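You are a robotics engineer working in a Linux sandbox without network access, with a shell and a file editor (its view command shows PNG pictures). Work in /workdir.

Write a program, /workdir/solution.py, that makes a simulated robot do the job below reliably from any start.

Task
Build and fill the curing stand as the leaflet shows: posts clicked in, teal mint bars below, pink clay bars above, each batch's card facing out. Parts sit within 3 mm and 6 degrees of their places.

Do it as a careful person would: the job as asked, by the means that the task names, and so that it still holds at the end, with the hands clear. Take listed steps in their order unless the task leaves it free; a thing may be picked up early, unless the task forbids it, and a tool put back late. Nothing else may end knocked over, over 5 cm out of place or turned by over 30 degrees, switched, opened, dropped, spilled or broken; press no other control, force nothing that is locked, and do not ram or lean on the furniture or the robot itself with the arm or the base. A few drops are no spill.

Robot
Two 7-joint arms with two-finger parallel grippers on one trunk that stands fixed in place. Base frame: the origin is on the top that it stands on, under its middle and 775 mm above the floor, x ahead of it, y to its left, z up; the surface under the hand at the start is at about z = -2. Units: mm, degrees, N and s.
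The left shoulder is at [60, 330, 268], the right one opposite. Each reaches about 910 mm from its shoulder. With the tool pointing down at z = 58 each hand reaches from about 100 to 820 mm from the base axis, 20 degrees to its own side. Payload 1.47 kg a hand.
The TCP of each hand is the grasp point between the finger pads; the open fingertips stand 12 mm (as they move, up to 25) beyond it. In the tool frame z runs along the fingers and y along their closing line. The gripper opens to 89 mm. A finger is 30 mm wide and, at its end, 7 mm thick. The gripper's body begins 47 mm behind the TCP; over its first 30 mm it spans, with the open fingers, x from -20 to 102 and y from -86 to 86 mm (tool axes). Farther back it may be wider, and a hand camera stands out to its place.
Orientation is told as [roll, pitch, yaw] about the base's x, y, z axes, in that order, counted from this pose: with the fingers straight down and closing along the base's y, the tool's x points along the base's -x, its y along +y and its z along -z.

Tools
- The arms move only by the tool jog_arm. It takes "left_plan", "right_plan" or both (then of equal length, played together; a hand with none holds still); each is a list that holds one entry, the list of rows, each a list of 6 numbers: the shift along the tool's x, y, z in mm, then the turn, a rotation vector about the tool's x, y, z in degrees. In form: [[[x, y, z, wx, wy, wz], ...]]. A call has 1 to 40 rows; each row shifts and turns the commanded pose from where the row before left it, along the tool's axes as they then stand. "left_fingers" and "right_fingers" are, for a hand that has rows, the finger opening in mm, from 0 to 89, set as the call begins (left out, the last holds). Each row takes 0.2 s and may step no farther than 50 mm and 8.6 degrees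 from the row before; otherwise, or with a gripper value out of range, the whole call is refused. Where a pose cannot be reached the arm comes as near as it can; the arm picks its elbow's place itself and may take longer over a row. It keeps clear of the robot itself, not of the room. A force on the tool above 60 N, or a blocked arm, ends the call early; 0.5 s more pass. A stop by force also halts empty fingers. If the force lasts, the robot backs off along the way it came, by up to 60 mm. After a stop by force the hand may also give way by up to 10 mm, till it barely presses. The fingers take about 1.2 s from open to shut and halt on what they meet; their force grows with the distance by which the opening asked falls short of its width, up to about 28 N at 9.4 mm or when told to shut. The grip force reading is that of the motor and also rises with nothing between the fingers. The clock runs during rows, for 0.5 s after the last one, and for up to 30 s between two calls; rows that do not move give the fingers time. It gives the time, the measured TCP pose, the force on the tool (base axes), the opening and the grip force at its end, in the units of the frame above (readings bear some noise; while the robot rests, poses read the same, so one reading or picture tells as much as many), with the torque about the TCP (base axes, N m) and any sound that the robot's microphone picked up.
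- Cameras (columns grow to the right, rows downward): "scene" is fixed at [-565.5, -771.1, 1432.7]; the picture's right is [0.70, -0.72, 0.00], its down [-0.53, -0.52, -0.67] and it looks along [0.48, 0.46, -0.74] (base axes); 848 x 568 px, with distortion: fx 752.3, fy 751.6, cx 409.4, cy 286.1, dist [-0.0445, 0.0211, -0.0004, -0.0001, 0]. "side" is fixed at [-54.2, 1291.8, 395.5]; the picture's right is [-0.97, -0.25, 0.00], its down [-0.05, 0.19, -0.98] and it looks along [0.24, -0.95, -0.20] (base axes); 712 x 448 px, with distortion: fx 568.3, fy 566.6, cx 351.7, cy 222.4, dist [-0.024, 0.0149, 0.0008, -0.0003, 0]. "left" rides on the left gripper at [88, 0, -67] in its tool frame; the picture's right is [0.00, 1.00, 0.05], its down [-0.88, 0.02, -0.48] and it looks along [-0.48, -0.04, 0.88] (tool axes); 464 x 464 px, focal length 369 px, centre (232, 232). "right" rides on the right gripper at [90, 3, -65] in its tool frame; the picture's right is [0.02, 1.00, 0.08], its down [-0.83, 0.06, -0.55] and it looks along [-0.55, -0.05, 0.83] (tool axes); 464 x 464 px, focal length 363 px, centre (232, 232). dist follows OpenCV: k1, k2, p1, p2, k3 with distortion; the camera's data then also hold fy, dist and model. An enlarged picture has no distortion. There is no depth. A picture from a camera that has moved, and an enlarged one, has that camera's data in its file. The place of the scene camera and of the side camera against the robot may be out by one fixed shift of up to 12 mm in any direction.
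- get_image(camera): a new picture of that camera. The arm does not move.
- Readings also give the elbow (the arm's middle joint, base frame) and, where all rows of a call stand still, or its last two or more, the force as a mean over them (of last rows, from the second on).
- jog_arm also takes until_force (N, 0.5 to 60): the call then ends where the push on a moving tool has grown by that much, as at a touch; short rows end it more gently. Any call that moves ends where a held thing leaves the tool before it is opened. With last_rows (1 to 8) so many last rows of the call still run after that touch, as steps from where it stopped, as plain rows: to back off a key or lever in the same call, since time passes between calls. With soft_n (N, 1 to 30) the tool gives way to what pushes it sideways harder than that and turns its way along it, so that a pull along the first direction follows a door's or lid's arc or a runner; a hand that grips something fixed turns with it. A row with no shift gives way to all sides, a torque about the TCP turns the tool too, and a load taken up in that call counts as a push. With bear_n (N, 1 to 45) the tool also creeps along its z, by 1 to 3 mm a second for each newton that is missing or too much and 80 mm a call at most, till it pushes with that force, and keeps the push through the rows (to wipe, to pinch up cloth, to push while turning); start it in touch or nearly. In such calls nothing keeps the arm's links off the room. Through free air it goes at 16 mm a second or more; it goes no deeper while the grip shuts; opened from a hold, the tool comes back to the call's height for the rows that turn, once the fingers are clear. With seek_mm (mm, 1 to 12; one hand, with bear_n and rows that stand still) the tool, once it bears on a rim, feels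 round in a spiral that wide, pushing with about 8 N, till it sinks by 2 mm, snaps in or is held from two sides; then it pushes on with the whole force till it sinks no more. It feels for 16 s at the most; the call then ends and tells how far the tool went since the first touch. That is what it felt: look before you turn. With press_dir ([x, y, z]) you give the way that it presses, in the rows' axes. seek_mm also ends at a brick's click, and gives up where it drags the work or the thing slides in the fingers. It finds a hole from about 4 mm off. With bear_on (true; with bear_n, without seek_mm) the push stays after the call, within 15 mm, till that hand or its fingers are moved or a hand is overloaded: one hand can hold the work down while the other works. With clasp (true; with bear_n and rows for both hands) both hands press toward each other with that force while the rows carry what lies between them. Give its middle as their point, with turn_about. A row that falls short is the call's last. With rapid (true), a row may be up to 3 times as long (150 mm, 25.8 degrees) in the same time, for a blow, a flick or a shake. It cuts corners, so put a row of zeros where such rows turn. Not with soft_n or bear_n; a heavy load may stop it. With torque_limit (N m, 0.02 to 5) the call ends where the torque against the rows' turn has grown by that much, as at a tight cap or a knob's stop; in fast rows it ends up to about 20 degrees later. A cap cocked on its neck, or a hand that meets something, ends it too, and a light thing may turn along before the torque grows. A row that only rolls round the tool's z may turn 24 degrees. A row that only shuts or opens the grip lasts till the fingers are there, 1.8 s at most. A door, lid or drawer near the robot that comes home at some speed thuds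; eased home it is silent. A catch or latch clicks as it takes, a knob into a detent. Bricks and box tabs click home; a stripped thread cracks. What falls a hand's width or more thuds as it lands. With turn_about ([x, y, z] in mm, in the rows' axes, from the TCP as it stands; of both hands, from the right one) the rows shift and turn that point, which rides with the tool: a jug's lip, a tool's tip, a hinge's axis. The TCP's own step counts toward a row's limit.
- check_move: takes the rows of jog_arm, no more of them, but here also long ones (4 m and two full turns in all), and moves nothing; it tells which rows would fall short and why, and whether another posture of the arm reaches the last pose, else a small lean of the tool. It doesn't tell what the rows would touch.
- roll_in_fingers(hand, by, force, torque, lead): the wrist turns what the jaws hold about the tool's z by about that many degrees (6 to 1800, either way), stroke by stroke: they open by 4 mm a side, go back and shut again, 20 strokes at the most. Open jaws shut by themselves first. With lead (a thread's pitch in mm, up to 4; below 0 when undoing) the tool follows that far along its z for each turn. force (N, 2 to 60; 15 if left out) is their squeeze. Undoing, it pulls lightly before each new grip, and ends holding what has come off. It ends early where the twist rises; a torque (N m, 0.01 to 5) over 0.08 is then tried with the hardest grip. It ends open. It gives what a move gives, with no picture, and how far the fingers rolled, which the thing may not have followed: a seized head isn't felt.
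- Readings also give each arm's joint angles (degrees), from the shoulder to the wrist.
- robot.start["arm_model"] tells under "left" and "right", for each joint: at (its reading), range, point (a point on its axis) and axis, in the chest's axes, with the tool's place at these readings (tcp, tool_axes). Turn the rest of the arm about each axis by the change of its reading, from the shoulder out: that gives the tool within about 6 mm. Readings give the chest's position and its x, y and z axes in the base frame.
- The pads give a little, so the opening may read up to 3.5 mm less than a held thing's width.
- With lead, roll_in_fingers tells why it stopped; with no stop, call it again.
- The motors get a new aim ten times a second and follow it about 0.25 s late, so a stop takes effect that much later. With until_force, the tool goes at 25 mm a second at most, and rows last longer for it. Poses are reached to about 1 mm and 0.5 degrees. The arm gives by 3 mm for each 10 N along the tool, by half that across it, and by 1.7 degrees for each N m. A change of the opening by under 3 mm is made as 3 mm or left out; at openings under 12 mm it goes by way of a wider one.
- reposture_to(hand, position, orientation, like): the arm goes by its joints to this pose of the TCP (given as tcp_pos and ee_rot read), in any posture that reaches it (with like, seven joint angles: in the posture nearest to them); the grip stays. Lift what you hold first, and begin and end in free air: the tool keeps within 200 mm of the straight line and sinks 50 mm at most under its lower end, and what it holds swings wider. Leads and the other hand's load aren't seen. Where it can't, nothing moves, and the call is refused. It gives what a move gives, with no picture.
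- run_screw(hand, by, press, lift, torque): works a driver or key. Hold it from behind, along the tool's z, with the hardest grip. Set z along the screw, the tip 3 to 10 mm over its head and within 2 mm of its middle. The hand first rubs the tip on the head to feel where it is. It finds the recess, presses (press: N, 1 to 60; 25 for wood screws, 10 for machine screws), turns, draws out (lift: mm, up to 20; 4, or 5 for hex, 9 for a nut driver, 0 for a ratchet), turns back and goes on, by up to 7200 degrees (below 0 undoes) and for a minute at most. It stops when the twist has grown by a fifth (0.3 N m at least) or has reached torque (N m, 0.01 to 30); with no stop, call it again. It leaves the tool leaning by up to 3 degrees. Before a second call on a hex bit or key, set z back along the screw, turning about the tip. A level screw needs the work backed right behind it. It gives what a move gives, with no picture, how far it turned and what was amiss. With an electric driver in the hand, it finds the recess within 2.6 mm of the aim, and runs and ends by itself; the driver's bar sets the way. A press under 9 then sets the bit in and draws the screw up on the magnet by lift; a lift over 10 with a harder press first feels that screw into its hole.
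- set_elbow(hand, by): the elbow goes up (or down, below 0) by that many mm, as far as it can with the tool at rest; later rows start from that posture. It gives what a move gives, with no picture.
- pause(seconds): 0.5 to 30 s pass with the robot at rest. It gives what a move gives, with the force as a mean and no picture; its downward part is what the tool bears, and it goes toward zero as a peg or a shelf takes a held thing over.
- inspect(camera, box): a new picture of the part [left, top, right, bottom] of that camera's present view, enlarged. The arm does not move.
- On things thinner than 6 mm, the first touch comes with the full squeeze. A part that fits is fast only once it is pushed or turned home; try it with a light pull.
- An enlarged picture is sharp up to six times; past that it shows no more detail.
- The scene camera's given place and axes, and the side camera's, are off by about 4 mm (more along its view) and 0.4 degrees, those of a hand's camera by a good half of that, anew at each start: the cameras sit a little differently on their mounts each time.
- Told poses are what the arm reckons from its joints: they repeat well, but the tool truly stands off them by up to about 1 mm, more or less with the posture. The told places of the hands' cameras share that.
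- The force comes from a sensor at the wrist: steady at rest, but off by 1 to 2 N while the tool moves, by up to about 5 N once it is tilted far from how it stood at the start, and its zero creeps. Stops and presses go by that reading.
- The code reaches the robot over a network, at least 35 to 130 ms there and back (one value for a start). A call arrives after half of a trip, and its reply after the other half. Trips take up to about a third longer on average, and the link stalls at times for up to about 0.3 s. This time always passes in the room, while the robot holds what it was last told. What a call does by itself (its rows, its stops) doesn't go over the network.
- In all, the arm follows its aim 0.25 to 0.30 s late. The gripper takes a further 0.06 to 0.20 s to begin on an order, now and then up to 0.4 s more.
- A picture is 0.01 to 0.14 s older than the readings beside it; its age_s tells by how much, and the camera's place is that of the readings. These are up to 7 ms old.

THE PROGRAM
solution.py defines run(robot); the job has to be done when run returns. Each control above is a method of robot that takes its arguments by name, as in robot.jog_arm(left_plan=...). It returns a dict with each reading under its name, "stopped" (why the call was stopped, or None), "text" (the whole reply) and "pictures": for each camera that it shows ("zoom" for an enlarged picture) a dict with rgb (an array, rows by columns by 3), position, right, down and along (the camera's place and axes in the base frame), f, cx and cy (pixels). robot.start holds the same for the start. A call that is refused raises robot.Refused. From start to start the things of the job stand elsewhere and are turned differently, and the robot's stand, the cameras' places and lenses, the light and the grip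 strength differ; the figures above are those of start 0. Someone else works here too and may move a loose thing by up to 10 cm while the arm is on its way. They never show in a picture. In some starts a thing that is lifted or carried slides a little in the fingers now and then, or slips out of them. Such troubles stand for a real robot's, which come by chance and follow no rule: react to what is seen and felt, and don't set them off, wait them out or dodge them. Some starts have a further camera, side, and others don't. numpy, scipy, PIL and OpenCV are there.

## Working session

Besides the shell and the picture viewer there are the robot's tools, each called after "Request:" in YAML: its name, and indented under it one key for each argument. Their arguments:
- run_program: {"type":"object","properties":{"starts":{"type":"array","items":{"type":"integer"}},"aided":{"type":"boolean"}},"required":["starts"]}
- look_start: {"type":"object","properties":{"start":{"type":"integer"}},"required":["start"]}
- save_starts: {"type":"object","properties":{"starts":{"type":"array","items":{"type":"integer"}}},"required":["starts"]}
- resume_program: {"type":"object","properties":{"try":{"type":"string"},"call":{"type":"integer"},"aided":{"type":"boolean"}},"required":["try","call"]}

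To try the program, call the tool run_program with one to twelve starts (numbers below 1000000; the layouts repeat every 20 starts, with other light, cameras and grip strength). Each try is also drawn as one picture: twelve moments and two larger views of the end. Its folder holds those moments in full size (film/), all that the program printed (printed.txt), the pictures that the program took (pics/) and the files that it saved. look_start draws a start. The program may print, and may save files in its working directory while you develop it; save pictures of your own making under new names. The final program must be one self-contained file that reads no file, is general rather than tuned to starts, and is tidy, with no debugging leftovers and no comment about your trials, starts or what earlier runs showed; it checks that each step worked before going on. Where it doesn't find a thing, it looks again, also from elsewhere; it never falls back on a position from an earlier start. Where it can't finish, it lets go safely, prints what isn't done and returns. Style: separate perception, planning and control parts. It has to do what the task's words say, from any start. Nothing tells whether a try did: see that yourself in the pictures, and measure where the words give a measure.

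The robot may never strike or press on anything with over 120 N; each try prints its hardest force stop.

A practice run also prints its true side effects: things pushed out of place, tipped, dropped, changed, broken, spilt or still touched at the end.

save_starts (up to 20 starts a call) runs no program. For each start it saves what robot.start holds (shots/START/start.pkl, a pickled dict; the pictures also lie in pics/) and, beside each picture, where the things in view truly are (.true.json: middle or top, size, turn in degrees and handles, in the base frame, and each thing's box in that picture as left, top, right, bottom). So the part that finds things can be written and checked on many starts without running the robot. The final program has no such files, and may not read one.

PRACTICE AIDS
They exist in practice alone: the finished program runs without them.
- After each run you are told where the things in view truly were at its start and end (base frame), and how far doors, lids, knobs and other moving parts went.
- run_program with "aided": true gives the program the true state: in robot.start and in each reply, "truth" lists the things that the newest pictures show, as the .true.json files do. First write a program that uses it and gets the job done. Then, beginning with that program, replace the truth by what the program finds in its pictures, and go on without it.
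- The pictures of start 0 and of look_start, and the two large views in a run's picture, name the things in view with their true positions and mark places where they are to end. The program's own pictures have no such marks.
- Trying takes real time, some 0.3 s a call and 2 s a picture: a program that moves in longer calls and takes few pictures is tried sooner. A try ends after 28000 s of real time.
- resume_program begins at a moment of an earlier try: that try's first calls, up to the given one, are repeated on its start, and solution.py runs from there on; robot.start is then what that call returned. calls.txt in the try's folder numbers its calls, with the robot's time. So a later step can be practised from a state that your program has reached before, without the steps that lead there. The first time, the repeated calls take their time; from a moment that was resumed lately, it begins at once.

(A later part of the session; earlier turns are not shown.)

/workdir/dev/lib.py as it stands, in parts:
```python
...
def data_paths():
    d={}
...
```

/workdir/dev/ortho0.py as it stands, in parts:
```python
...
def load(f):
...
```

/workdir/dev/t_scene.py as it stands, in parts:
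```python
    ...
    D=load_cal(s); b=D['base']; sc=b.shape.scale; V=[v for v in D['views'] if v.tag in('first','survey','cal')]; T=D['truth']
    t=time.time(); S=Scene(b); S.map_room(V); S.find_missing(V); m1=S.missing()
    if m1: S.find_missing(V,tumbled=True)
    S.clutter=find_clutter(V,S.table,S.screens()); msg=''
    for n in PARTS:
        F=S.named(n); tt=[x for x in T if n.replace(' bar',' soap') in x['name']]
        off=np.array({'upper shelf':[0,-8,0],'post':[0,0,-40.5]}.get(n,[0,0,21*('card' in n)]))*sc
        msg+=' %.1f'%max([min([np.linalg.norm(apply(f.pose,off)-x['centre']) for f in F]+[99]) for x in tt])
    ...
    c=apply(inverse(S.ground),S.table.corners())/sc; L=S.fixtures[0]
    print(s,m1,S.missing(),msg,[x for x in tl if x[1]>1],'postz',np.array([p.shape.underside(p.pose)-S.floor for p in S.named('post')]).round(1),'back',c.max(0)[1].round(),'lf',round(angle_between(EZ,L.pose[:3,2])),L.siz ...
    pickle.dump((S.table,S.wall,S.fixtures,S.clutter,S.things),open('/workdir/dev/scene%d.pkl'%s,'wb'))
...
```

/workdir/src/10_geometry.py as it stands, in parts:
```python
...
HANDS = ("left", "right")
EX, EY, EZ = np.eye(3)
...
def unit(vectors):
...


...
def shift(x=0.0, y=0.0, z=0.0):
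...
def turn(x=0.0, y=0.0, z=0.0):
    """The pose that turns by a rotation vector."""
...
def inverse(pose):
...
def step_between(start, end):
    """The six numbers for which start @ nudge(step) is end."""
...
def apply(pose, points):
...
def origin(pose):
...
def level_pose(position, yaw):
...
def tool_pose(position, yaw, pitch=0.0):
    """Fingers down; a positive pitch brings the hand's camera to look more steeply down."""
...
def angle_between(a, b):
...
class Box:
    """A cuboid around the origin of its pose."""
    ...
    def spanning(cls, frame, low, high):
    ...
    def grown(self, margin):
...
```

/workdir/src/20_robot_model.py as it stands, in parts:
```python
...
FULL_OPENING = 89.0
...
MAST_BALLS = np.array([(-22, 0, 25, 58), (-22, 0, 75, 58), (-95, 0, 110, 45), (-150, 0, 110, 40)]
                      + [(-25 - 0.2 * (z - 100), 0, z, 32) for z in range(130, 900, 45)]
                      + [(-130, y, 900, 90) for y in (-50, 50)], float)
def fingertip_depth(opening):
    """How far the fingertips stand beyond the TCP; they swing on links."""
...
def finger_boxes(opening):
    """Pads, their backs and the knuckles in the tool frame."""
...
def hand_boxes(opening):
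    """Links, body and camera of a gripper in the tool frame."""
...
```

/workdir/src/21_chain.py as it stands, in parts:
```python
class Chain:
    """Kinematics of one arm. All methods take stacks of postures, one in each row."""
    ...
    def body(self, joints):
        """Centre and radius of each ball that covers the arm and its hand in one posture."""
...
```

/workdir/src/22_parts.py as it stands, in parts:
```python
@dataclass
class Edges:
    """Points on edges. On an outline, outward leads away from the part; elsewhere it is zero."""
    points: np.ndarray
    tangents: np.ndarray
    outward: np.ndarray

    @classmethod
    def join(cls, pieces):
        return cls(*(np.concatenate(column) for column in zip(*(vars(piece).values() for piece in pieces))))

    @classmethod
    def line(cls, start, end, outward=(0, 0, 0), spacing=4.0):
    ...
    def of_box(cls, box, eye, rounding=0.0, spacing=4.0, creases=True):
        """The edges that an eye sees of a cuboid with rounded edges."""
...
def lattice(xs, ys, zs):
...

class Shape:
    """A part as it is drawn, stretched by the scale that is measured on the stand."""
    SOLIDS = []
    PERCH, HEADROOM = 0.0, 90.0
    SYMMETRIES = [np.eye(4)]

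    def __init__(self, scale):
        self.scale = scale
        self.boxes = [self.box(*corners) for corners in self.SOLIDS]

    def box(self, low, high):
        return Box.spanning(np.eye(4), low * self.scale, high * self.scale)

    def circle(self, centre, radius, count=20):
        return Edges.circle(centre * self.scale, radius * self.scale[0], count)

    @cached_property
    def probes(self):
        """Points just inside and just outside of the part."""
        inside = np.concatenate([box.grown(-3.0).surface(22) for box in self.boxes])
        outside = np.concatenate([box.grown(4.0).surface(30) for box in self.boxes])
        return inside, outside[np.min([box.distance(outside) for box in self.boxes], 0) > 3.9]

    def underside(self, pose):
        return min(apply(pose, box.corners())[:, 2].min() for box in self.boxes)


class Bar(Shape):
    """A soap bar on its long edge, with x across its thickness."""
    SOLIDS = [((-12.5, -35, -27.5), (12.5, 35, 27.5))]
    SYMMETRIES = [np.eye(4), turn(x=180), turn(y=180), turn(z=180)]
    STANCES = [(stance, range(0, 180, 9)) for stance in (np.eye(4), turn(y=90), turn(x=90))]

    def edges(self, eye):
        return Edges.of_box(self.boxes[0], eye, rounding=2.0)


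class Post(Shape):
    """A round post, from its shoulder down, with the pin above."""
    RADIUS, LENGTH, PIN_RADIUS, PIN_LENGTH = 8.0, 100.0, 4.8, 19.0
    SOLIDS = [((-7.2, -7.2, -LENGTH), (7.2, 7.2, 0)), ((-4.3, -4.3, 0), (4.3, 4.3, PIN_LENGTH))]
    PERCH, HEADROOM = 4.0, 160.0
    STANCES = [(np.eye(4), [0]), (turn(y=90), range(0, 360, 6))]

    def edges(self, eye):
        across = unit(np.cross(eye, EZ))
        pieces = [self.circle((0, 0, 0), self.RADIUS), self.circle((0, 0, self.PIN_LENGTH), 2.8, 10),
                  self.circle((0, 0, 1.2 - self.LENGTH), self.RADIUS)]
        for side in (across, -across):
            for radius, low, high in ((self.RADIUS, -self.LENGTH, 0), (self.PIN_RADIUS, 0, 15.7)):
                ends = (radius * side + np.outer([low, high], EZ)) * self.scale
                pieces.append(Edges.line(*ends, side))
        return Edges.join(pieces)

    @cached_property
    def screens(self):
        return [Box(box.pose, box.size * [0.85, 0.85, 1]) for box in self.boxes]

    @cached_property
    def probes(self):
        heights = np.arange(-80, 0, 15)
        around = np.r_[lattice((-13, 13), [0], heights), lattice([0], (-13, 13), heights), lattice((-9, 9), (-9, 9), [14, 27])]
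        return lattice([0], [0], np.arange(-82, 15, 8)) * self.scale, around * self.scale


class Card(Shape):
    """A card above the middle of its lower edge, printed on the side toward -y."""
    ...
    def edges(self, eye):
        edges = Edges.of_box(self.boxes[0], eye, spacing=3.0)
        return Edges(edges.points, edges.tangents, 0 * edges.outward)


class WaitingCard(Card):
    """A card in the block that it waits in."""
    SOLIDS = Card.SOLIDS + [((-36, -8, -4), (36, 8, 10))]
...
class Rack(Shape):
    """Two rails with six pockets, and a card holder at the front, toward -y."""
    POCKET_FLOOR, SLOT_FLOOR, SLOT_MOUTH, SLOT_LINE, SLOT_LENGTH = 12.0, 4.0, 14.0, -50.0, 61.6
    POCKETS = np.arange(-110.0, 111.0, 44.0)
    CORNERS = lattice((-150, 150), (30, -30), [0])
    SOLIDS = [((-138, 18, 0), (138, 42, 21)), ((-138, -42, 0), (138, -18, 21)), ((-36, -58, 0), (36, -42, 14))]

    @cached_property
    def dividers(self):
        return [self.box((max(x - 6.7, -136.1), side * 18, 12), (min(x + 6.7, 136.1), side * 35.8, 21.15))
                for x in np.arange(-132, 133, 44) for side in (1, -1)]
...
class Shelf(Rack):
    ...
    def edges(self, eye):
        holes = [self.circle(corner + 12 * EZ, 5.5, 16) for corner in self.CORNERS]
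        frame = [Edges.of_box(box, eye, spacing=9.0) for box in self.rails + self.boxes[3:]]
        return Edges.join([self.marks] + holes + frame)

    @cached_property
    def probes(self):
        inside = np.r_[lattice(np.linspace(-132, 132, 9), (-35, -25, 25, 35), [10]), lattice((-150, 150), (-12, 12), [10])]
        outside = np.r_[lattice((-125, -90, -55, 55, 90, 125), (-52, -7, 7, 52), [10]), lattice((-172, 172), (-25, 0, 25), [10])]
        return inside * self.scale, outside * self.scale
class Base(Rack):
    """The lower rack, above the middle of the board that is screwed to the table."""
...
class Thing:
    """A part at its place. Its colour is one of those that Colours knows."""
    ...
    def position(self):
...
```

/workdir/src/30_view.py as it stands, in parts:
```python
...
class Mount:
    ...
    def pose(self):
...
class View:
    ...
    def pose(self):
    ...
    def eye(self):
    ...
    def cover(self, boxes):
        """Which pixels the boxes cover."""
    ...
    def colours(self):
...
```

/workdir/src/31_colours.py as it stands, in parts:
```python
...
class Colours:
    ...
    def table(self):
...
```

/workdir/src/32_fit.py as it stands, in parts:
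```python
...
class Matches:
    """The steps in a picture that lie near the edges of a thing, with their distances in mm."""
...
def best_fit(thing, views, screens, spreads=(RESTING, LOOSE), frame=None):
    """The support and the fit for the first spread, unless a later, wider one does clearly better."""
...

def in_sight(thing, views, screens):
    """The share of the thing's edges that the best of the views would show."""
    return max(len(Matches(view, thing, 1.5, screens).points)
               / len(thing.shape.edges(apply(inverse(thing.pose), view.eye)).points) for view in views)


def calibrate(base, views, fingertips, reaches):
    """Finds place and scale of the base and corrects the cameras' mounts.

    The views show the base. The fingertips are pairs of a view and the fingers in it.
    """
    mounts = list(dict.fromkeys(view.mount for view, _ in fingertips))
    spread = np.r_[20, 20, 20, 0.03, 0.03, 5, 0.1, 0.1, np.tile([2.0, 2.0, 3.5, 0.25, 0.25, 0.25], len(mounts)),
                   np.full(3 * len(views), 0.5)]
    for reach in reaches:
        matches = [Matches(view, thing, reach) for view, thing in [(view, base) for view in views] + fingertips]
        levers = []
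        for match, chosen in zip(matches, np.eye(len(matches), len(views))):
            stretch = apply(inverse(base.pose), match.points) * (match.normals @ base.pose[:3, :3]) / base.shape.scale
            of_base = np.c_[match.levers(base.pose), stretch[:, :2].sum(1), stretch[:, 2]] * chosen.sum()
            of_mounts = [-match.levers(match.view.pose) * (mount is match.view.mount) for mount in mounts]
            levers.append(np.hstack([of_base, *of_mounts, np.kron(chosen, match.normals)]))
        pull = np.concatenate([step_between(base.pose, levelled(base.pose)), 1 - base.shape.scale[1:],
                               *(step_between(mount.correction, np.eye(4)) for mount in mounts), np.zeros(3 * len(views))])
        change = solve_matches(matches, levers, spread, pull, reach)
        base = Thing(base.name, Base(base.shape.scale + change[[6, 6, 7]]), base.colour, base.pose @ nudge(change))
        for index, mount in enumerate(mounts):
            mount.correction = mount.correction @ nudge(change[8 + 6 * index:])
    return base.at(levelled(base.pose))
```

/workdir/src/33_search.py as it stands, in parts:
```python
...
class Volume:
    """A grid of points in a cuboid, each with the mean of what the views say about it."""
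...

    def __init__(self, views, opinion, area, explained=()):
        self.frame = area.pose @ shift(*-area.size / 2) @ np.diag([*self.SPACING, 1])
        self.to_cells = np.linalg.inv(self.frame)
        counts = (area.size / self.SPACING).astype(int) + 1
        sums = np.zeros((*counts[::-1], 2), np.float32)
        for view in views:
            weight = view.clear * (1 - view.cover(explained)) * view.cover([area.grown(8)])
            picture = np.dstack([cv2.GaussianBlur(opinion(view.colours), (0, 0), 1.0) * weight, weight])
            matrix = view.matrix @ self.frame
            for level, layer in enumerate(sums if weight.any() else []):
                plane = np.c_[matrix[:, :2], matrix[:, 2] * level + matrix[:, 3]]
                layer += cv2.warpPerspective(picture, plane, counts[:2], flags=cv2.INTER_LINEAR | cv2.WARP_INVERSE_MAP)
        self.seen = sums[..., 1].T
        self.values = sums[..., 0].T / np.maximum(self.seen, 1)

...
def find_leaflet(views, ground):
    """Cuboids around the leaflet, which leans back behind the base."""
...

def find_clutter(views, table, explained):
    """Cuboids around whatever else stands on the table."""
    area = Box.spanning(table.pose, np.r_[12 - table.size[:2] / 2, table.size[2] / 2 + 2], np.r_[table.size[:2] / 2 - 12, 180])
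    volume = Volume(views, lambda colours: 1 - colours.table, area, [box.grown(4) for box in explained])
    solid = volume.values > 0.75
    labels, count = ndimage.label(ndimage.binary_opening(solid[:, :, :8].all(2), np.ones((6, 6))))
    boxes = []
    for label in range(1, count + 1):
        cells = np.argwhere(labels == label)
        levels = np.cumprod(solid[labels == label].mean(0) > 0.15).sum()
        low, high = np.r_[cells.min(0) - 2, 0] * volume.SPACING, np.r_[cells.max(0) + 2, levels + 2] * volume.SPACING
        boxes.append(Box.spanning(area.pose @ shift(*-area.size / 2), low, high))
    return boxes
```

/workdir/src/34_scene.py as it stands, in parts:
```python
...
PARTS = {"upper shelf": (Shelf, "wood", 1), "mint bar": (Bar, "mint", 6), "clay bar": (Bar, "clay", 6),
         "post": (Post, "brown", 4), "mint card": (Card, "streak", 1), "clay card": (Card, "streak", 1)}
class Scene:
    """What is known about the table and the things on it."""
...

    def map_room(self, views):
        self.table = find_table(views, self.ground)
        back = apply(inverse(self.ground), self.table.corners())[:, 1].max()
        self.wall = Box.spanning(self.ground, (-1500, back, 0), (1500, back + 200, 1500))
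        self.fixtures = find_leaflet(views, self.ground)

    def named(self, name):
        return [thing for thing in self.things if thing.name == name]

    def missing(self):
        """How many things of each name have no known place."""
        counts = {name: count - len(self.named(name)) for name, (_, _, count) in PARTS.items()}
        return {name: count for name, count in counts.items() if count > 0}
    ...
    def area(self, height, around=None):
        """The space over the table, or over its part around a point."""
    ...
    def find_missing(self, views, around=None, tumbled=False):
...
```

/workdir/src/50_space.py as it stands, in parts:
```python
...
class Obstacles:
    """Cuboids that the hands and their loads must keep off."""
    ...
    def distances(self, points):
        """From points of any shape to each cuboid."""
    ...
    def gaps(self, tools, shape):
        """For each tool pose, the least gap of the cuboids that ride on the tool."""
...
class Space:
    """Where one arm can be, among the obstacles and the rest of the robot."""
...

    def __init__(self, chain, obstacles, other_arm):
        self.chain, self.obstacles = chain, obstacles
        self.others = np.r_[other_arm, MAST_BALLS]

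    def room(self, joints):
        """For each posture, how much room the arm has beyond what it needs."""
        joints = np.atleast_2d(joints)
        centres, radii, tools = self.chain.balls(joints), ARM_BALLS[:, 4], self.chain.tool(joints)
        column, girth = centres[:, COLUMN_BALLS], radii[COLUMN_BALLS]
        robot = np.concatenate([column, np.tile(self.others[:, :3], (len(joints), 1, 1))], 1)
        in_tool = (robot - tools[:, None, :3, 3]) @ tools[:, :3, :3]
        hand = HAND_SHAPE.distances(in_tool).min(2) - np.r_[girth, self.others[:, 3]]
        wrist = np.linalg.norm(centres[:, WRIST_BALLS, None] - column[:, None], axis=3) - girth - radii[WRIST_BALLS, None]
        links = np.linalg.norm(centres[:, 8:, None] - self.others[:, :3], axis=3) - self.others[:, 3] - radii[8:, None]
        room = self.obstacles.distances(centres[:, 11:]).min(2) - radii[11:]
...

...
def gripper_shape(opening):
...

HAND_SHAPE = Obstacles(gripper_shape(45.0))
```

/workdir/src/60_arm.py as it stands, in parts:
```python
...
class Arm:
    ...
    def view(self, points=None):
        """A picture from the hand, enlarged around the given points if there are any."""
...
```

View /workdir/v/a.png

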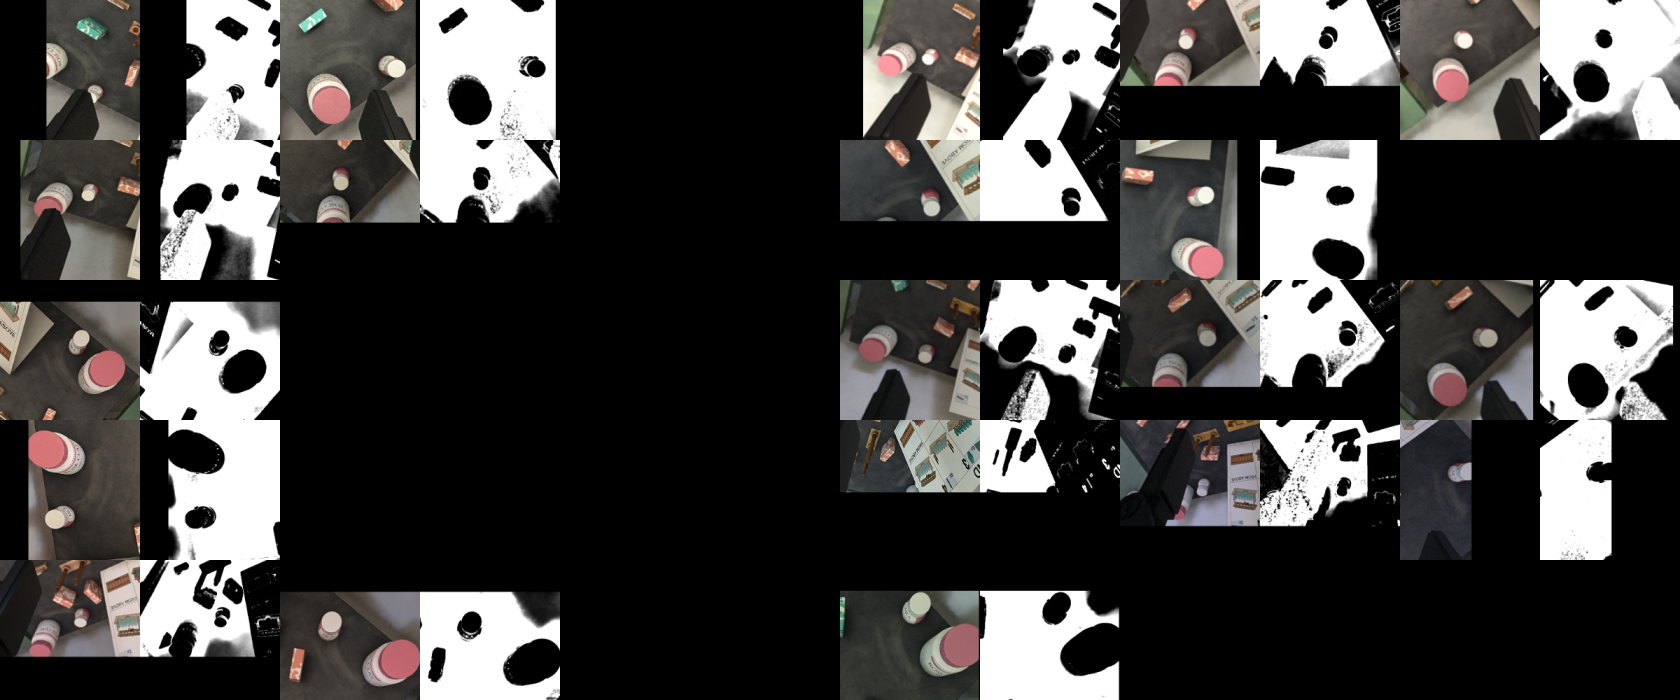

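```bash
cd /workdir && python3 - <<'EOF'
p='src/33_search.py'; s=open(p).read()
a=s.index('def find_clutter')
s=s[:a]+'''def find_clutter(views, area, known):
    """Cuboids around whatever stands in the area besides the known things."""
    volume = Volume(views, lambda colours: cv2.morphologyEx(colours.table, cv2.MORPH_OPEN, np.ones((7, 7))), area)
    solid = (volume.seen > 0.9) & (volume.values * volume.seen < 0.6)
    columns = solid[:, :, 8:14].all(2)
    cells = np.argwhere(columns)
    columns[tuple(cells.T)] = Obstacles(known).distances(apply(volume.frame, np.c_[cells, np.full(len(cells), 5)])).min(1) > 14
    labels, count = ndimage.label(ndimage.binary_opening(columns, np.ones((6, 6))))
    boxes = []
    for label in range(1, count + 1):
        cells = np.argwhere(labels == label)
        levels = 8 + np.cumprod(solid[labels == label][:, 8:].mean(0) > 0.15).sum()
        low, high = np.r_[cells.min(0) - 3, 0] * volume.SPACING, np.r_[cells.max(0) + 3, levels + 2] * volume.SPACING
        boxes.append(Box.spanning(area.pose @ shift(*-area.size / 2), low, high))
    return boxes


'''
s=s.replace("def __init__(self, views, opinion, area, explained=()):","def __init__(self, views, opinion, area):").replace("view.clear * (1 - view.cover(explained)) * view.cover","view.clear * view.cover")
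open(p,'w').write(s)

p='src/34_scene.py'; s=open(p).read()
s=s.replace('''    def map_room(self, views):
''','''    def survey(self, views):
''').replace('''        self.fixtures = find_leaflet(views, self.ground)
''','''        self.fixtures = find_leaflet(views, self.ground)
        self.find_missing(views)
        self.find_missing(views, tumbled=True)
        self.clutter = find_clutter(views, self.area(170), self.screens())
        for post in self.named("post"):
            foot = apply(inverse(self.ground) @ post.pose, -Post.LENGTH * self.scale * EZ) * [1, 1, 0]
            self.clutter.append(Box.spanning(self.ground @ shift(*foot), *Post.CUP * self.scale))
''')
s=s.rstrip('\n')+'''

    def confirm(self, thing, views):
        """Updates the place of a thing that the views should show, or forgets it if it is not there."""
        screens = self.screens(thing)
        views = [view for view in views if in_sight(thing, view, screens) > 0.3]
        if views:
            rating, fitted = best_fit(thing, views, screens)
            if rating > 0.5:
                thing.pose = fitted.pose
            else:
                self.things.remove(thing)
        return bool(views) and thing in self.things

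    def take(self, thing):
        """Notes that a thing has left its place."""
        if isinstance(thing.shape, WaitingCard):
            self.clutter.append(thing.boxes[1])
            thing.shape = Card(self.scale)
        self.things.remove(thing)


'''
open(p,'w').write(s)

p='src/32_fit.py'; s=open(p).read()
a=s.index('def in_sight'); b=s.index('def calibrate')
s=s[:a]+'''def in_sight(thing, view, screens):
    """The share of the thing's edges that the view would show."""
    return len(Matches(view, thing, 1.5, screens).points) / len(thing.shape.edges(apply(inverse(thing.pose), view.eye)).points)


'''+s[b:]
open(p,'w').write(s)

p='src/22_parts.py'; s=open(p).read()
s=s.replace('''class Shape:
''','''@dataclass
class Pinch:
    """A way to hold a part: where the fingertips meet it, along which line they close, and how wide it is there."""
    point: np.ndarray
    axis: np.ndarray
    width: float
    cost: float = 0.0


class Shape:
''')
s=s.replace('''        return Edges.of_box(self.boxes[0], eye, rounding=2.0)
''','''        return Edges.of_box(self.boxes[0], eye, rounding=2.0)

    def pinches(self, up):
        size = self.boxes[0].size
        for axis, width in zip(np.eye(3), size):
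            aside = unit(np.cross(up, axis))
            farthest = max(abs(aside) @ size / 2 - 15, 9)
            for along, rise in itertools.product((0, farthest, -farthest), (0, abs(up) @ size / 2 - 15)):
                yield Pinch(along * aside + rise * up, axis, width, abs(along) / 12 + rise / 12)
''')
s=s.replace('''    PERCH, HEADROOM = 4.0, 160.0
''','''    SYMMETRIES = [turn(z=angle) for angle in range(0, 360, 30)]
    CUP = np.array([(-20, -20, 0), (20, 20, 16)])
    PERCH, HEADROOM = 4.0, 160.0
''')
s=s.replace('''    @cached_property
    def screens(self):
        return [Box(box.pose''','''    def pinches(self, up):
        first = unit(np.cross(EZ, up + 1e-6 * EX))
        for angle, below in itertools.product(range(0, 180, 15), (27, 45)):
            yield Pinch(-below * EZ, apply(turn(z=angle), first), 2 * self.RADIUS * self.scale[0], below / 18 - 1.5)

    @cached_property
    def screens(self):
        return [Box(box.pose''')
s=s.replace('''        return Edges(edges.points, edges.tangents, 0 * edges.outward)
''','''        return Edges(edges.points, edges.tangents, 0 * edges.outward)

    def pinches(self, up):
        yield Pinch((self.HEIGHT * self.scale[2] - 13) * EZ, EY, self.boxes[0].size[1])
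''')
s=s.replace('''        return Edges.join([self.marks] + holes + frame)
''','''        return Edges.join([self.marks] + holes + frame)

    def pinches(self, up):
        for middle, width, cost in ((30, 24, 0.0), (-38, 40, 1.5)):
            yield Pinch(np.array([0, middle * self.scale[1], 4.0]), EY, width * self.scale[1], cost)
''')
open(p,'w').write(s)
EOF
cat > src/40_seats.py <<'EOF'
# ======================================================================================
# Planning: where the parts belong
# ======================================================================================

@dataclass(eq=False)
class Seat:
    """A place for a part of that name, on a rack or on the table. The part goes so deep into it."""
    name: str
    pose: np.ndarray
    rack: Thing = None
    depth: float = 0.0

    def misfit(self, thing):
        """How far a thing is from sitting here, as a share of 3 mm or of 6 degrees."""
        tilt = min(np.linalg.norm(step_between(self.pose @ turned, thing.pose)[3:]) for turned in thing.shape.SYMMETRIES)
        if isinstance(thing.shape, Post):
            tilt = angle_between(thing.pose[:3, 2], EZ)
        return max(np.linalg.norm(thing.position - origin(self.pose)) / 3, tilt / 6)


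def seats_for(name, scene):
    """The places that the leaflet shows for the parts of that name."""
    rack = scene.named("upper shelf")[0] if name.startswith("clay") else scene.base
    points, depth = {Bar: (lattice(Rack.POCKETS, [0], [Rack.POCKET_FLOOR + Bar.HEIGHT / 2]), Rack.POCKET_DEPTH),
                     Card: (lattice([0], [Rack.SLOT_LINE], [Rack.SLOT_FLOOR]), Rack.SLOT_MOUTH - Rack.SLOT_FLOOR),
                     Post: (Rack.CORNERS, Base.SOCKET_DEPTH),
                     Shelf: (lattice([0], [0], [Post.LENGTH]), Post.PIN_LENGTH)}[PARTS[name][0]]
    return [Seat(name, rack.pose @ shift(*point * scene.scale), rack, depth * scene.scale[2]) for point in points]


def free_seats(bar, scene, shoulders):
    """Places on the table where a bar can stand free, if possible in easy reach of both arms."""
    spots = apply(scene.ground, lattice(range(-600, 601, 25), range(-500, 201, 25), [Bar.HEIGHT * scene.scale[2] / 2]))
    spots = spots[scene.area(200).distance(spots + 70 * EZ) < -60]
    others = Obstacles([box for box in scene.obstacles().boxes if box is not scene.table])
    room = np.minimum(others.distances(spots).min(1), np.linalg.norm(spots - MAST_BALLS[0, :3], axis=1) - 90)
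    reaches = np.linalg.norm((spots[:, None] - shoulders)[..., :2], axis=2)
    costs = (np.maximum(abs(reaches - 460) - 180, 0).sum(1) / 100 + np.maximum(120 - room, 0) / 25
             + np.linalg.norm(spots - bar.position, axis=1) / 1000)
    chosen = []
    for index in np.argsort(costs):
        if room[index] > 65 and len(chosen) < 8 and all(np.linalg.norm(spots[index] - spot) > 70 for spot in chosen):
            chosen.append(spots[index])
    return [Seat(bar.name, level_pose(spot, yaw)) for spot in chosen for yaw in range(0, 180, 30)]


EOF
cat > src/52_transfer.py <<'EOF'
# ======================================================================================
# Planning: how to take a part and how to set it down
# ======================================================================================

HOVER, LOOK = 95.0, 55.0
PITCHES = (0, 10, -10, 20, -20, 30, -30, 42, -42, 55, -55, 66, -66)


@dataclass
class Handling:
    """How far the open fingers stand off a kind of part, and how near they may come to other things."""
    taking: float
    leaving: float
    least_gap: float


HANDLING = {Bar: Handling(7.0, 3.5, 1.5), Post: Handling(7.0, 4.0, 1.5), Shelf: Handling(6.0, 3.0, 1.5),
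            Card: Handling(6.0, 2.0, -1.5)}


def handling(thing):
    return HANDLING[PARTS[thing.name][0]]


def backed_off(tool, distance):
    """The pose from which the fingers come down to a grip without moving along their closing line."""
    return shift(*distance * unit(EZ - tool[2, 1] * tool[:3, 1])) @ tool


def slant(tool):
    return angle_between(tool[:3, 2], -EZ)


@dataclass(eq=False)
class Reach:
    """A pose of the tool, and the posture in which the arm hovers over it."""
    tool: np.ndarray
    posture: np.ndarray
    cost: float


@dataclass(eq=False)
class Placing:
    seat: Seat
    goal: np.ndarray
    reach: Reach


@dataclass(eq=False)
class Picking:
    hand: str
    thing: Thing
    width: float
    reach: Reach
    cost: float


def cheapest(options, evaluate, patience):
    """The best result for options that come with a least cost; evaluate gives a cost and a result, or None."""
    best, result = np.inf, None
    for least, option in sorted(options, key=lambda entry: entry[0]):
        if least >= best or patience == 0:
            break
        outcome = evaluate(least, *option)
        patience -= result is not None
        if outcome and outcome[0] < best:
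            best, result = outcome
    return result


class Planner:
    """Chooses hand, grip and seat. It counts on the other arm being parked."""

    def __init__(self, scene, chains, parked):
        self.scene, self.chains, self.parked = scene, chains, parked
        self.chance = np.random.default_rng(0)

    def space(self, hand, obstacles):
        other = HANDS[1 - HANDS.index(hand)]
        return Space(self.chains[hand], obstacles, self.chains[other].body(self.parked[other]))

    def stretch(self, hand, tool):
        """The cost of reaching far; infinite beyond the arm's length."""
        distance = np.linalg.norm(apply(tool, -150 * EZ) - self.chains[hand].shoulder)
        return max(0.0, distance - 450) / 200 if distance < 770 else np.inf

    @staticmethod
    def tightness(tools, opening, obstacles, least_gap):
        """For each tool pose, the cost of how near the hand comes to things on its way there."""
        paths = np.array([[backed_off(tool, distance) for distance in (0, 20, 45, 70, HOVER)] for tool in tools])
        fingers, hand = (obstacles.gaps(paths, shape).reshape(len(tools), -1).min(1)
                         for shape in (finger_boxes(opening), hand_boxes(opening)))
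        cost = np.maximum(0, 9 - fingers) / 4 + np.maximum(0, 22 - hand) / 8
        return np.where((fingers > least_gap) & (hand > 7), cost, np.inf)

    def grips(self, thing, obstacles):
        """Cost, tool pose and width of each grip for which the hand has room."""
        for pinch in thing.shape.pinches(thing.pose[2, :3]):
            axis, point = thing.pose[:3, :3] @ pinch.axis, apply(thing.pose, pinch.point)
            if abs(axis[2]) < 0.72:
                down, tools = unit(axis[2] * axis - EZ), []
                for closing, pitch in itertools.product((axis, -axis), PITCHES):
                    tips = shift(*point)
                    tips[:3, :3] = np.c_[np.cross(closing, down), closing, down]
                    tools.append(tips @ turn(y=pitch) @ shift(z=-fingertip_depth(pinch.width)))
                opening = min(pinch.width + 2 * handling(thing).taking, FULL_OPENING)
                for tool, cost in zip(tools, self.tightness(tools, opening, obstacles, 1.5)):
                    if np.isfinite(cost):
                        yield cost + pinch.cost + slant(tool) / 15, tool, pinch.width

    def placing(self, hand, thing, held, width, seats):
        """The best way to bring a thing, which has the pose held in the tool frame, to one of the seats."""
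        obstacles, ways = self.scene.obstacles(thing), []
        for (index, seat), turned in itertools.product(enumerate(seats), thing.shape.SYMMETRIES):
            tool = seat.pose @ turned @ inverse(held)
            cost = index / 30 + slant(tool) / 15 + self.stretch(hand, tool)
            if np.isfinite(cost) and slant(tool) < (35 if seat.rack and isinstance(thing.shape, Bar) else 75):
                ways.append((cost, seat, seat.pose @ turned, tool))
        if not ways:
            return None
        rules, space = handling(thing), self.space(hand, obstacles)
        tightness = self.tightness([way[3] for way in ways], width + 2 * rules.leaving, obstacles, rules.least_gap)

        def evaluate(least, seat, goal, tool):
            posture, strain = space.posture([backed_off(tool, HOVER), tool])
            return least + strain, Placing(seat, goal, Reach(tool, posture, least + strain))

        return cheapest([(way[0] + cost, way[1:]) for way, cost in zip(ways, tightness)], evaluate, 8)

    def picking(self, things, seats, busy_hand, whim=0.0):
        """The best way to take one of the things to one of the seats. A whim varies the choice after a failure."""
        options = []
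        for thing in things:
            obstacles = self.scene.obstacles(thing)
            for (cost, tool, width), hand in itertools.product(self.grips(thing, obstacles), HANDS):
                cost += self.stretch(hand, tool) + 0.6 * (hand != busy_hand) + whim * self.chance.random()
                options.append((cost, (hand, thing, obstacles, tool, width)))

        def evaluate(least, hand, thing, obstacles, tool, width):
            posture, strain = self.space(hand, obstacles).posture([backed_off(tool, HOVER), tool])
            placing = posture is not None and self.placing(hand, thing, inverse(tool) @ thing.pose, width, seats)
            if placing:
                cost = least + strain + placing.reach.cost
                return cost, Picking(hand, thing, width, Reach(tool, posture, strain), cost)
            return None

        return cheapest(options, evaluate, 10)


EOF
sed -i 's/    SOLIDS = \[((-12.5, -35, -27.5), (12.5, 35, 27.5))\]/    HEIGHT = 55.0\n    SOLIDS = [((-12.5, -35, -HEIGHT \/ 2), (12.5, 35, HEIGHT \/ 2))]/; s/    POCKET_FLOOR, SLOT_FLOOR, SLOT_MOUTH, SLOT_LINE, SLOT_LENGTH = 12.0, 4.0, 14.0, -50.0, 61.6/    POCKET_FLOOR, POCKET_DEPTH = 12.0, 9.0\n    SLOT_FLOOR, SLOT_MOUTH, SLOT_LINE, SLOT_LENGTH = 4.0, 14.0, -50.0, 61.6/' src/22_parts.py
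python3 - <<'EOF'
p='/workdir/dev/t_scene.py'; s=open(p).read()
s=s.replace("S.map_room(V); S.find_missing(V); m1=S.missing()\n    if m1: S.find_missing(V,tumbled=True)\n    S.clutter=find_clutter(V,S.table,S.screens()); msg=''","S.survey(V); m1=''; msg=''").replace("[0,-8,0]","[0,-8,10.5]")
s=s.replace("len(S.clutter)","[tuple(int(x) for x in np.r_[apply(inverse(S.ground),origin(c.pose))[:2],c.size]) for c in S.clutter[:-4]]").replace(",'postz',np.array([p.shape.underside(p.pose)-S.floor for p in S.named('post')]).round(1),'back',c.max(0)[1].round()","")
open(p,'w').write(s)
EOF
(python3 dev/t_scene.py v/a.png 0 1 2 3 4 5 6 7 8 9 > /tmp/a.txt 2>&1 &) ; python3 dev/t_scene.py v/b.png 10 11 12 13 14 15 16 17 18 19 34 > /tmp/b.txt 2>&1; cat /tmp/a.txt /tmp/b.txt
```

```text
0  {}  0.8 1.6 1.6 1.0 1.8 0.8 [] lf 31 427.0 [(-87, 306, 438, 84, 184), (314, 307, 42, 51, 112), (480, 285, 114, 126, 184)] 25s
1  {}  0.8 1.2 1.2 0.4 0.9 0.6 [] lf 31 427.0 [(-102, 289, 414, 93, 184), (372, 277, 60, 69, 108), (558, 279, 120, 114, 184), (634, 304, 45, 39, 140)] 26s
2  {}  0.8 1.4 1.4 0.8 0.7 1.4 [('mint card', 2.4)] lf 31 463.0 [(-236, -548, 78, 174, 184), (0, 316, 438, 117, 184), (407, 267, 60, 60, 88), (520, 313, 93, 123, 184), (596, 288, 42, 60, 96)] 28s
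3  {}  1.2 0.9 1.3 0.7 0.3 0.5 [('clay card', 2.1)] lf 28 436.0 [(-553, -496, 51, 39, 84), (116, 307, 318, 81, 184), (421, 304, 57, 63, 120), (525, 281, 120, 132, 184)] 25s
4  {}  1.5 3.8 2.5 0.5 1.3 1.2 [] lf 30 382.0 [(26, 286, 348, 69, 184), (325, 248, 51, 60, 104), (486, 264, 114, 114, 184)] 25s
5  {}  0.7 1.2 1.1 0.9 1.4 2.1 [('mint bar', 1.1)] lf 28 436.0 [(-319, 258, 39, 42, 184), (-143, 287, 384, 90, 184), (379, 297, 57, 66, 104), (501, 271, 108, 123, 184)] 25s
6  {}  1.2 1.1 2.0 0.8 1.7 1.8 [] lf 30 439.0 [(-618, -372, 48, 234, 184), (-618, -210, 48, 66, 184), (-618, -63, 48, 156, 184), (-618, 168, 48, 84, 184), (-144, 319, 120, 63, 184), (62, 301, 276, 99, 184), (355, 261, 51, 60, 100), (406, -500, 45, 36, 144), (504, 289, 96, 123, 184)] 24s
7  {}  2.0 1.8 2.1 1.3 1.5 0.7 [('mint card', 3.9)] lf 29 499.0 [(-103, 304, 525, 147, 184), (454, 262, 63, 63, 88), (585, 316, 114, 123, 184), (652, 292, 51, 69, 112)] 26s
8  {}  0.5 1.6 1.3 1.0 0.8 0.8 [('post', 35.5)] lf 28 430.0 [(-206, 280, 42, 51, 96), (27, 300, 354, 90, 184), (267, 46, 48, 39, 120), (523, 289, 99, 111, 184)] 40s
9  {}  1.6 1.3 1.4 0.7 0.6 1.0 [] lf 27 484.0 [(-653, 328, 42, 45, 108), (-334, -521, 105, 90, 148), (27, 321, 528, 102, 184), (391, 334, 63, 75, 164), (559, 312, 123, 120, 184)] 29s
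10  {}  0.8 1.4 1.2 0.7 1.3 1.0 [('mint card', 3.8)] lf 27 466.0 [(106, 341, 435, 114, 184), (406, 344, 69, 84, 116), (571, 325, 123, 147, 184)] 34s
11  {}  2.1 2.2 2.9 2.0 1.9 2.1 [('mint card', 2.5)] lf 25 427.0 [(4, 304, 423, 93, 184), (400, 273, 57, 66, 96), (582, 289, 120, 123, 184)] 28s
12  {}  1.0 1.3 1.0 0.9 0.8 1.3 [] lf 27 433.0 [(-71, 286, 360, 81, 184), (208, -454, 63, 63, 184), (364, 273, 51, 60, 104), (496, 267, 105, 120, 184)] 26s
13  {}  0.9 1.9 1.6 0.9 0.7 1.3 [] lf 24 427.0 [(-577, -247, 141, 285, 184), (-616, 80, 63, 168, 184), (-618, 316, 60, 141, 184), (6, 332, 384, 108, 184), (387, 303, 60, 72, 100), (510, 325, 114, 123, 184)] 24s
14  {}  0.5 1.1 0.8 0.8 1.0 0.4 [] lf 28 388.0 [(25, 301, 339, 45, 184), (399, 206, 48, 48, 96), (492, 266, 102, 114, 184)] 25s
15  {}  1.4 2.2 2.0 2.2 1.3 2.4 [('mint card', 1.4)] lf 30 427.0 [(-204, 372, 36, 36, 160), (53, 337, 372, 105, 184), (392, 309, 54, 72, 112), (563, 318, 120, 144, 184), (608, 248, 36, 36, 72)] 25s
16  {}  0.5 2.3 1.7 0.3 1.3 0.9 [('mint bar', 2.1), ('mint card', 1.9), ('clay card', 3.0)] lf 29 424.0 [(-637, 43, 45, 39, 128), (-622, -78, 33, 36, 116), (158, 327, 438, 84, 184), (441, 325, 102, 87, 140), (528, 274, 102, 111, 92), (628, 64, 63, 51, 80)] 27s
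17  {}  0.5 1.4 1.5 1.4 1.6 1.4 [] lf 31 475.0 [(-18, 307, 456, 117, 184), (382, 288, 57, 54, 84), (538, 298, 117, 135, 184), (529, -515, 63, 54, 88)] 27s
18  {}  0.3 1.3 1.1 0.8 1.5 1.1 [('mint card', 3.8)] lf 27 475.0 [(-601, 307, 99, 117, 184), (-280, 255, 51, 48, 120), (36, 321, 534, 174, 184), (109, -559, 45, 45, 100), (423, 282, 60, 66, 140), (570, 340, 162, 135, 180)] 30s
19  {}  0.6 1.5 1.4 0.9 0.8 1.4 [('clay card', 1.6)] lf 27 487.0 [(-24, 281, 432, 102, 184), (287, 56, 42, 54, 184), (404, 313, 48, 39, 148), (536, 289, 120, 87, 184)] 24s
34  {}  0.9 0.9 1.1 0.9 0.4 1.0 [] lf 28 388.0 [(56, 301, 324, 45, 184), (397, 208, 45, 45, 92), (475, -401, 45, 36, 92), (503, 273, 90, 102, 184)] 17s
```

```bash
cd /workdir && python3 - <<'EOF'
p='src/33_search.py'; s=open(p).read()
s=s.replace("(volume.seen > 0.9) & (volume.values","(volume.seen > 1.9) & (volume.values")
s=s.replace('''    columns[tuple(cells.T)] = Obstacles(known).distances(apply(volume.frame, np.c_[cells, np.full(len(cells), 5)])).min(1) > 14
''','''    for level in (5, 40):
        points = apply(volume.frame, np.c_[cells, np.full(len(cells), level)])
        columns[tuple(cells.T)] &= Obstacles(known).distances(points).min(1) > 14
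''')
open(p,'w').write(s)
p='src/34_scene.py'; s=open(p).read()
a=s.index("        self.clutter = find_clutter"); b=s.index("    def named")
s=s[:a]+'''        feet = [apply(inverse(self.ground) @ post.pose, -Post.LENGTH * self.scale * EZ) for post in self.named("post")]
        cups = [Box.spanning(self.ground @ shift(*foot[:2]), *Post.CUP * self.scale) for foot in feet]
        self.clutter = cups + find_clutter(views, self.area(170), self.screens() + [cup.grown(10) for cup in cups])

'''+s[b:]
open(p,'w').write(s)
p='src/22_parts.py'; s=open(p).read()
s=s.replace("STANCES = [(np.eye(4), [0]), (turn(y=90), range(0, 360, 6))]","STANCES = [(np.eye(4), [0]), (turn(y=8), range(0, 360, 30)), (turn(y=17), range(0, 360, 15)),\n               (turn(y=90), range(0, 360, 6))]")
open(p,'w').write(s)

p='src/50_space.py'; s=open(p).read()
s=s.replace('''    def __init__(self, chain, obstacles, other_arm):
        self.chain, self.obstacles = chain, obstacles
''','''    def __init__(self, chain, obstacles, other_arm, load=()):
        self.chain, self.obstacles = chain, obstacles
        self.hand = Obstacles(gripper_shape(45.0) + [box.grown(-4) for box in load])
''').replace("HAND_SHAPE.distances","self.hand.distances").replace("HAND_SHAPE = Obstacles(gripper_shape(45.0))\n\n\n","")
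open(p,'w').write(s)

p='src/52_transfer.py'; s=open(p).read()
s=s.replace('''    def __init__(self, scene, chains, parked):
        self.scene, self.chains, self.parked = scene, chains, parked
        self.chance = np.random.default_rng(0)
''','''    def __init__(self, scene, chains):
        self.scene, self.chains = scene, chains
        self.parked = {hand: self.parking(chain) for hand, chain in chains.items()}
        self.chance = np.random.default_rng(0)

    def parking(self, chain):
        """A posture with the hand high up beside the robot."""
        space, side = Space(chain, self.scene.obstacles(), np.zeros((0, 4))), np.sign(chain.shoulder[1])
        options = []
        for swing, yaw in itertools.product(side * np.array([105, 80, 130, 155]), (180, 90, -90)):
            pose = level_pose(chain.shoulder * [1, 1, 0], swing) @ tool_pose([220, 0, 420], yaw)
            posture, strain = space.posture([pose])
            options.append((strain - space.obstacles.gaps(pose, gripper_shape(FULL_OPENING))[0], posture))
        return min(options, key=lambda option: option[0])[1]
''')
open(p,'w').write(s)
EOF
(python3 dev/t_scene.py v/a.png 0 1 2 3 4 5 6 7 8 9 > /tmp/a.txt 2>&1 &) ; python3 dev/t_scene.py v/b.png 10 11 12 13 14 15 16 17 18 19 34 > /tmp/b.txt 2>&1; cat /tmp/a.txt /tmp/b.txt | sed 's/.*lf//' ; grep post /tmp/a.txt /tmp/b.txt | cut -c1-100
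cat > dev/t_plan.py <<'EOF'
exec(open('/workdir/dev/lib.py').read())
st=pickle.load(open('/workdir/shots/0/start.pkl','rb')); chains={h:Chain(st['arm_model'][h],np.array(st['chest position'])) for h in HANDS}
for s in (map(int,sys.argv[1:]) if sys.argv[1:] else data_paths()):
    pose,scale,_=pickle.load(open('/workdir/dev/cal.pkl','rb'))[s]; S=Scene(Thing('base',Base(scale),'wood',pose))
    S.table,S.wall,S.fixtures,S.clutter,S.things=pickle.load(open('/workdir/dev/scene%d.pkl'%s,'rb'))
    P=Planner(S,chains); hand='left'; msg=''; t=time.time(); sh=np.array([c.shoulder for c in chains.values()])
    for name in ("mint bar","mint card","post","upper shelf","clay bar","clay card"):
        seats=seats_for(name,S); loose=S.named(name); msg+=' |'; n=0
        while loose and n<12:
            n+=1; goals=seats; p=P.picking(loose,goals,hand)
            if not p and 'bar' in name: goals=free_seats(loose[0],S,sh); p=P.picking(loose[:1],goals,hand); msg+=' via'
            if not p: msg+=' FAIL%s'%loose[0].position.round(); loose.pop(0).pose=seats.pop(0).pose; continue
            hand=p.hand; q=P.placing(hand,p.thing,inverse(p.reach.tool)@p.thing.pose,p.width,goals); p.thing.pose=q.goal
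            msg+=' %s%d'%(hand[0],p.width)+(':%d>%d'%(round(slant(p.reach.tool)),round(slant(q.reach.tool))) if slant(p.reach.tool)>5 or slant(q.reach.tool)>5 else '')+('(%.0f)'%p.cost if p.cost>5 else '')
            if goals is seats: loose.remove(p.thing); seats.remove(q.seat)
    print(s,msg,'%.0fs'%(time.time()-t),flush=True)
EOF
(python3 dev/t_plan.py 0 1 2 3 4 5 6 7 8 9 > /tmp/a.txt 2>&1 &) ; timeout 250 python3 dev/t_plan.py 10 11 12 13 14 15 16 17 18 19 34 > /tmp/b.txt 2>&1; cat /tmp/a.txt /tmp/b.txt
```

```text
 31 427.0 [(223, 55, 35, 35, 16), (262, 50, 35, 35, 16)] 28s
 31 427.0 [(328, 52, 41, 41, 17), (-329, 52, 41, 41, 17)] 28s
 31 463.0 [(311, 58, 40, 40, 17), (263, 55, 40, 40, 17), (-262, 65, 40, 40, 17)] 27s
 28 436.0 [(244, 54, 38, 38, 15), (311, 54, 38, 38, 15)] 29s
 30 382.0 [(-295, 51, 34, 34, 15), (-235, 50, 34, 34, 15)] 30s
 28 436.0 [(300, 52, 36, 36, 14), (236, 52, 36, 36, 14)] 31s
 30 439.0 [(-240, 55, 36, 36, 16), (-304, 55, 36, 36, 16), (612, -415, 36, 36, 16), (241, 55, 36, 36, 16), (-618, -278, 48, 48, 92), (-618, -210, 48, 66, 180)] 29s
 29 499.0 [(-266, 59, 39, 39, 15), (337, 59, 39, 39, 15), (-317, 47, 39, 39, 15)] 30s
 28 430.0 [] 34s
 27 484.0 [(264, 59, 41, 41, 16), (-264, 58, 41, 41, 16)] 37s
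 27 466.0 [(-264, 62, 41, 41, 16), (337, 62, 41, 41, 16)] 39s
 25 427.0 [(336, 54, 40, 40, 18), (-339, 55, 40, 40, 18)] 32s
 27 433.0 [(-303, 52, 37, 37, 15), (-237, 52, 37, 37, 15)] 25s
 24 427.0 [(-286, 50, 38, 38, 17), (-236, 60, 38, 38, 17), (303, 60, 38, 38, 17), (236, 61, 38, 38, 17)] 27s
 28 388.0 [(-224, 50, 39, 39, 15), (-294, 51, 39, 39, 15)] 25s
 30 427.0 [(-257, 60, 39, 39, 17), (-327, 60, 39, 39, 17)] 30s
 29 424.0 [(-258, 57, 41, 41, 16), (-330, 58, 41, 41, 16)] 32s
 31 475.0 [(-255, 57, 39, 39, 17), (-325, 58, 39, 39, 17), (323, 57, 39, 39, 17)] 33s
 27 475.0 [(302, 63, 39, 39, 16), (256, 64, 39, 39, 16), (-255, 63, 39, 39, 16)] 36s
 27 487.0 [(323, 58, 39, 39, 17)] 25s
 28 388.0 [(-293, 50, 39, 39, 15), (-224, 50, 39, 39, 15)] 21s
/tmp/a.txt:6  {}  1.2 1.1 2.0 0.8 1.7 1.8 [('post', 23.3)] lf 30 439.0 [(-240, 55, 36, 36, 16), (-30
/tmp/a.txt:8  {}  0.5 1.6 1.3 1.1 0.8 0.8 [('post', 23.6)] lf 28 430.0 [] 34s
/tmp/b.txt:11  {}  2.1 2.2 2.9 2.0 1.9 2.1 [('post', 1.1), ('mint card', 2.5)] lf 25 427.0 [(336, 54
0  | r22 r62 r62:10>10(7) r62:10>10 l22:20>20(9) via r22:30>30(8) l62 | l1 | FAIL[ 433. -174.  104.] FAIL[ 427. -213.  104.] FAIL[448. 312. 105.] FAIL[455. 270. 105.] | l35 | l22 l62 l22 r62 r62:20>20(9) via r22:10>10(5) r62 | r1 167s
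10  | l25 r25 r72 r25:20>20(7) r72:10>10(5) l72:30>30(14) | l2 | FAIL[535. 276. 108.] FAIL[ 597. -323.  108.] FAIL[537. 320. 108.] FAIL[ 590. -251.  107.] | l24 | l72 l72:10>10 l72 l72:10>10 l25:20>20(8) r72:20>20(5) | r2 158s
```

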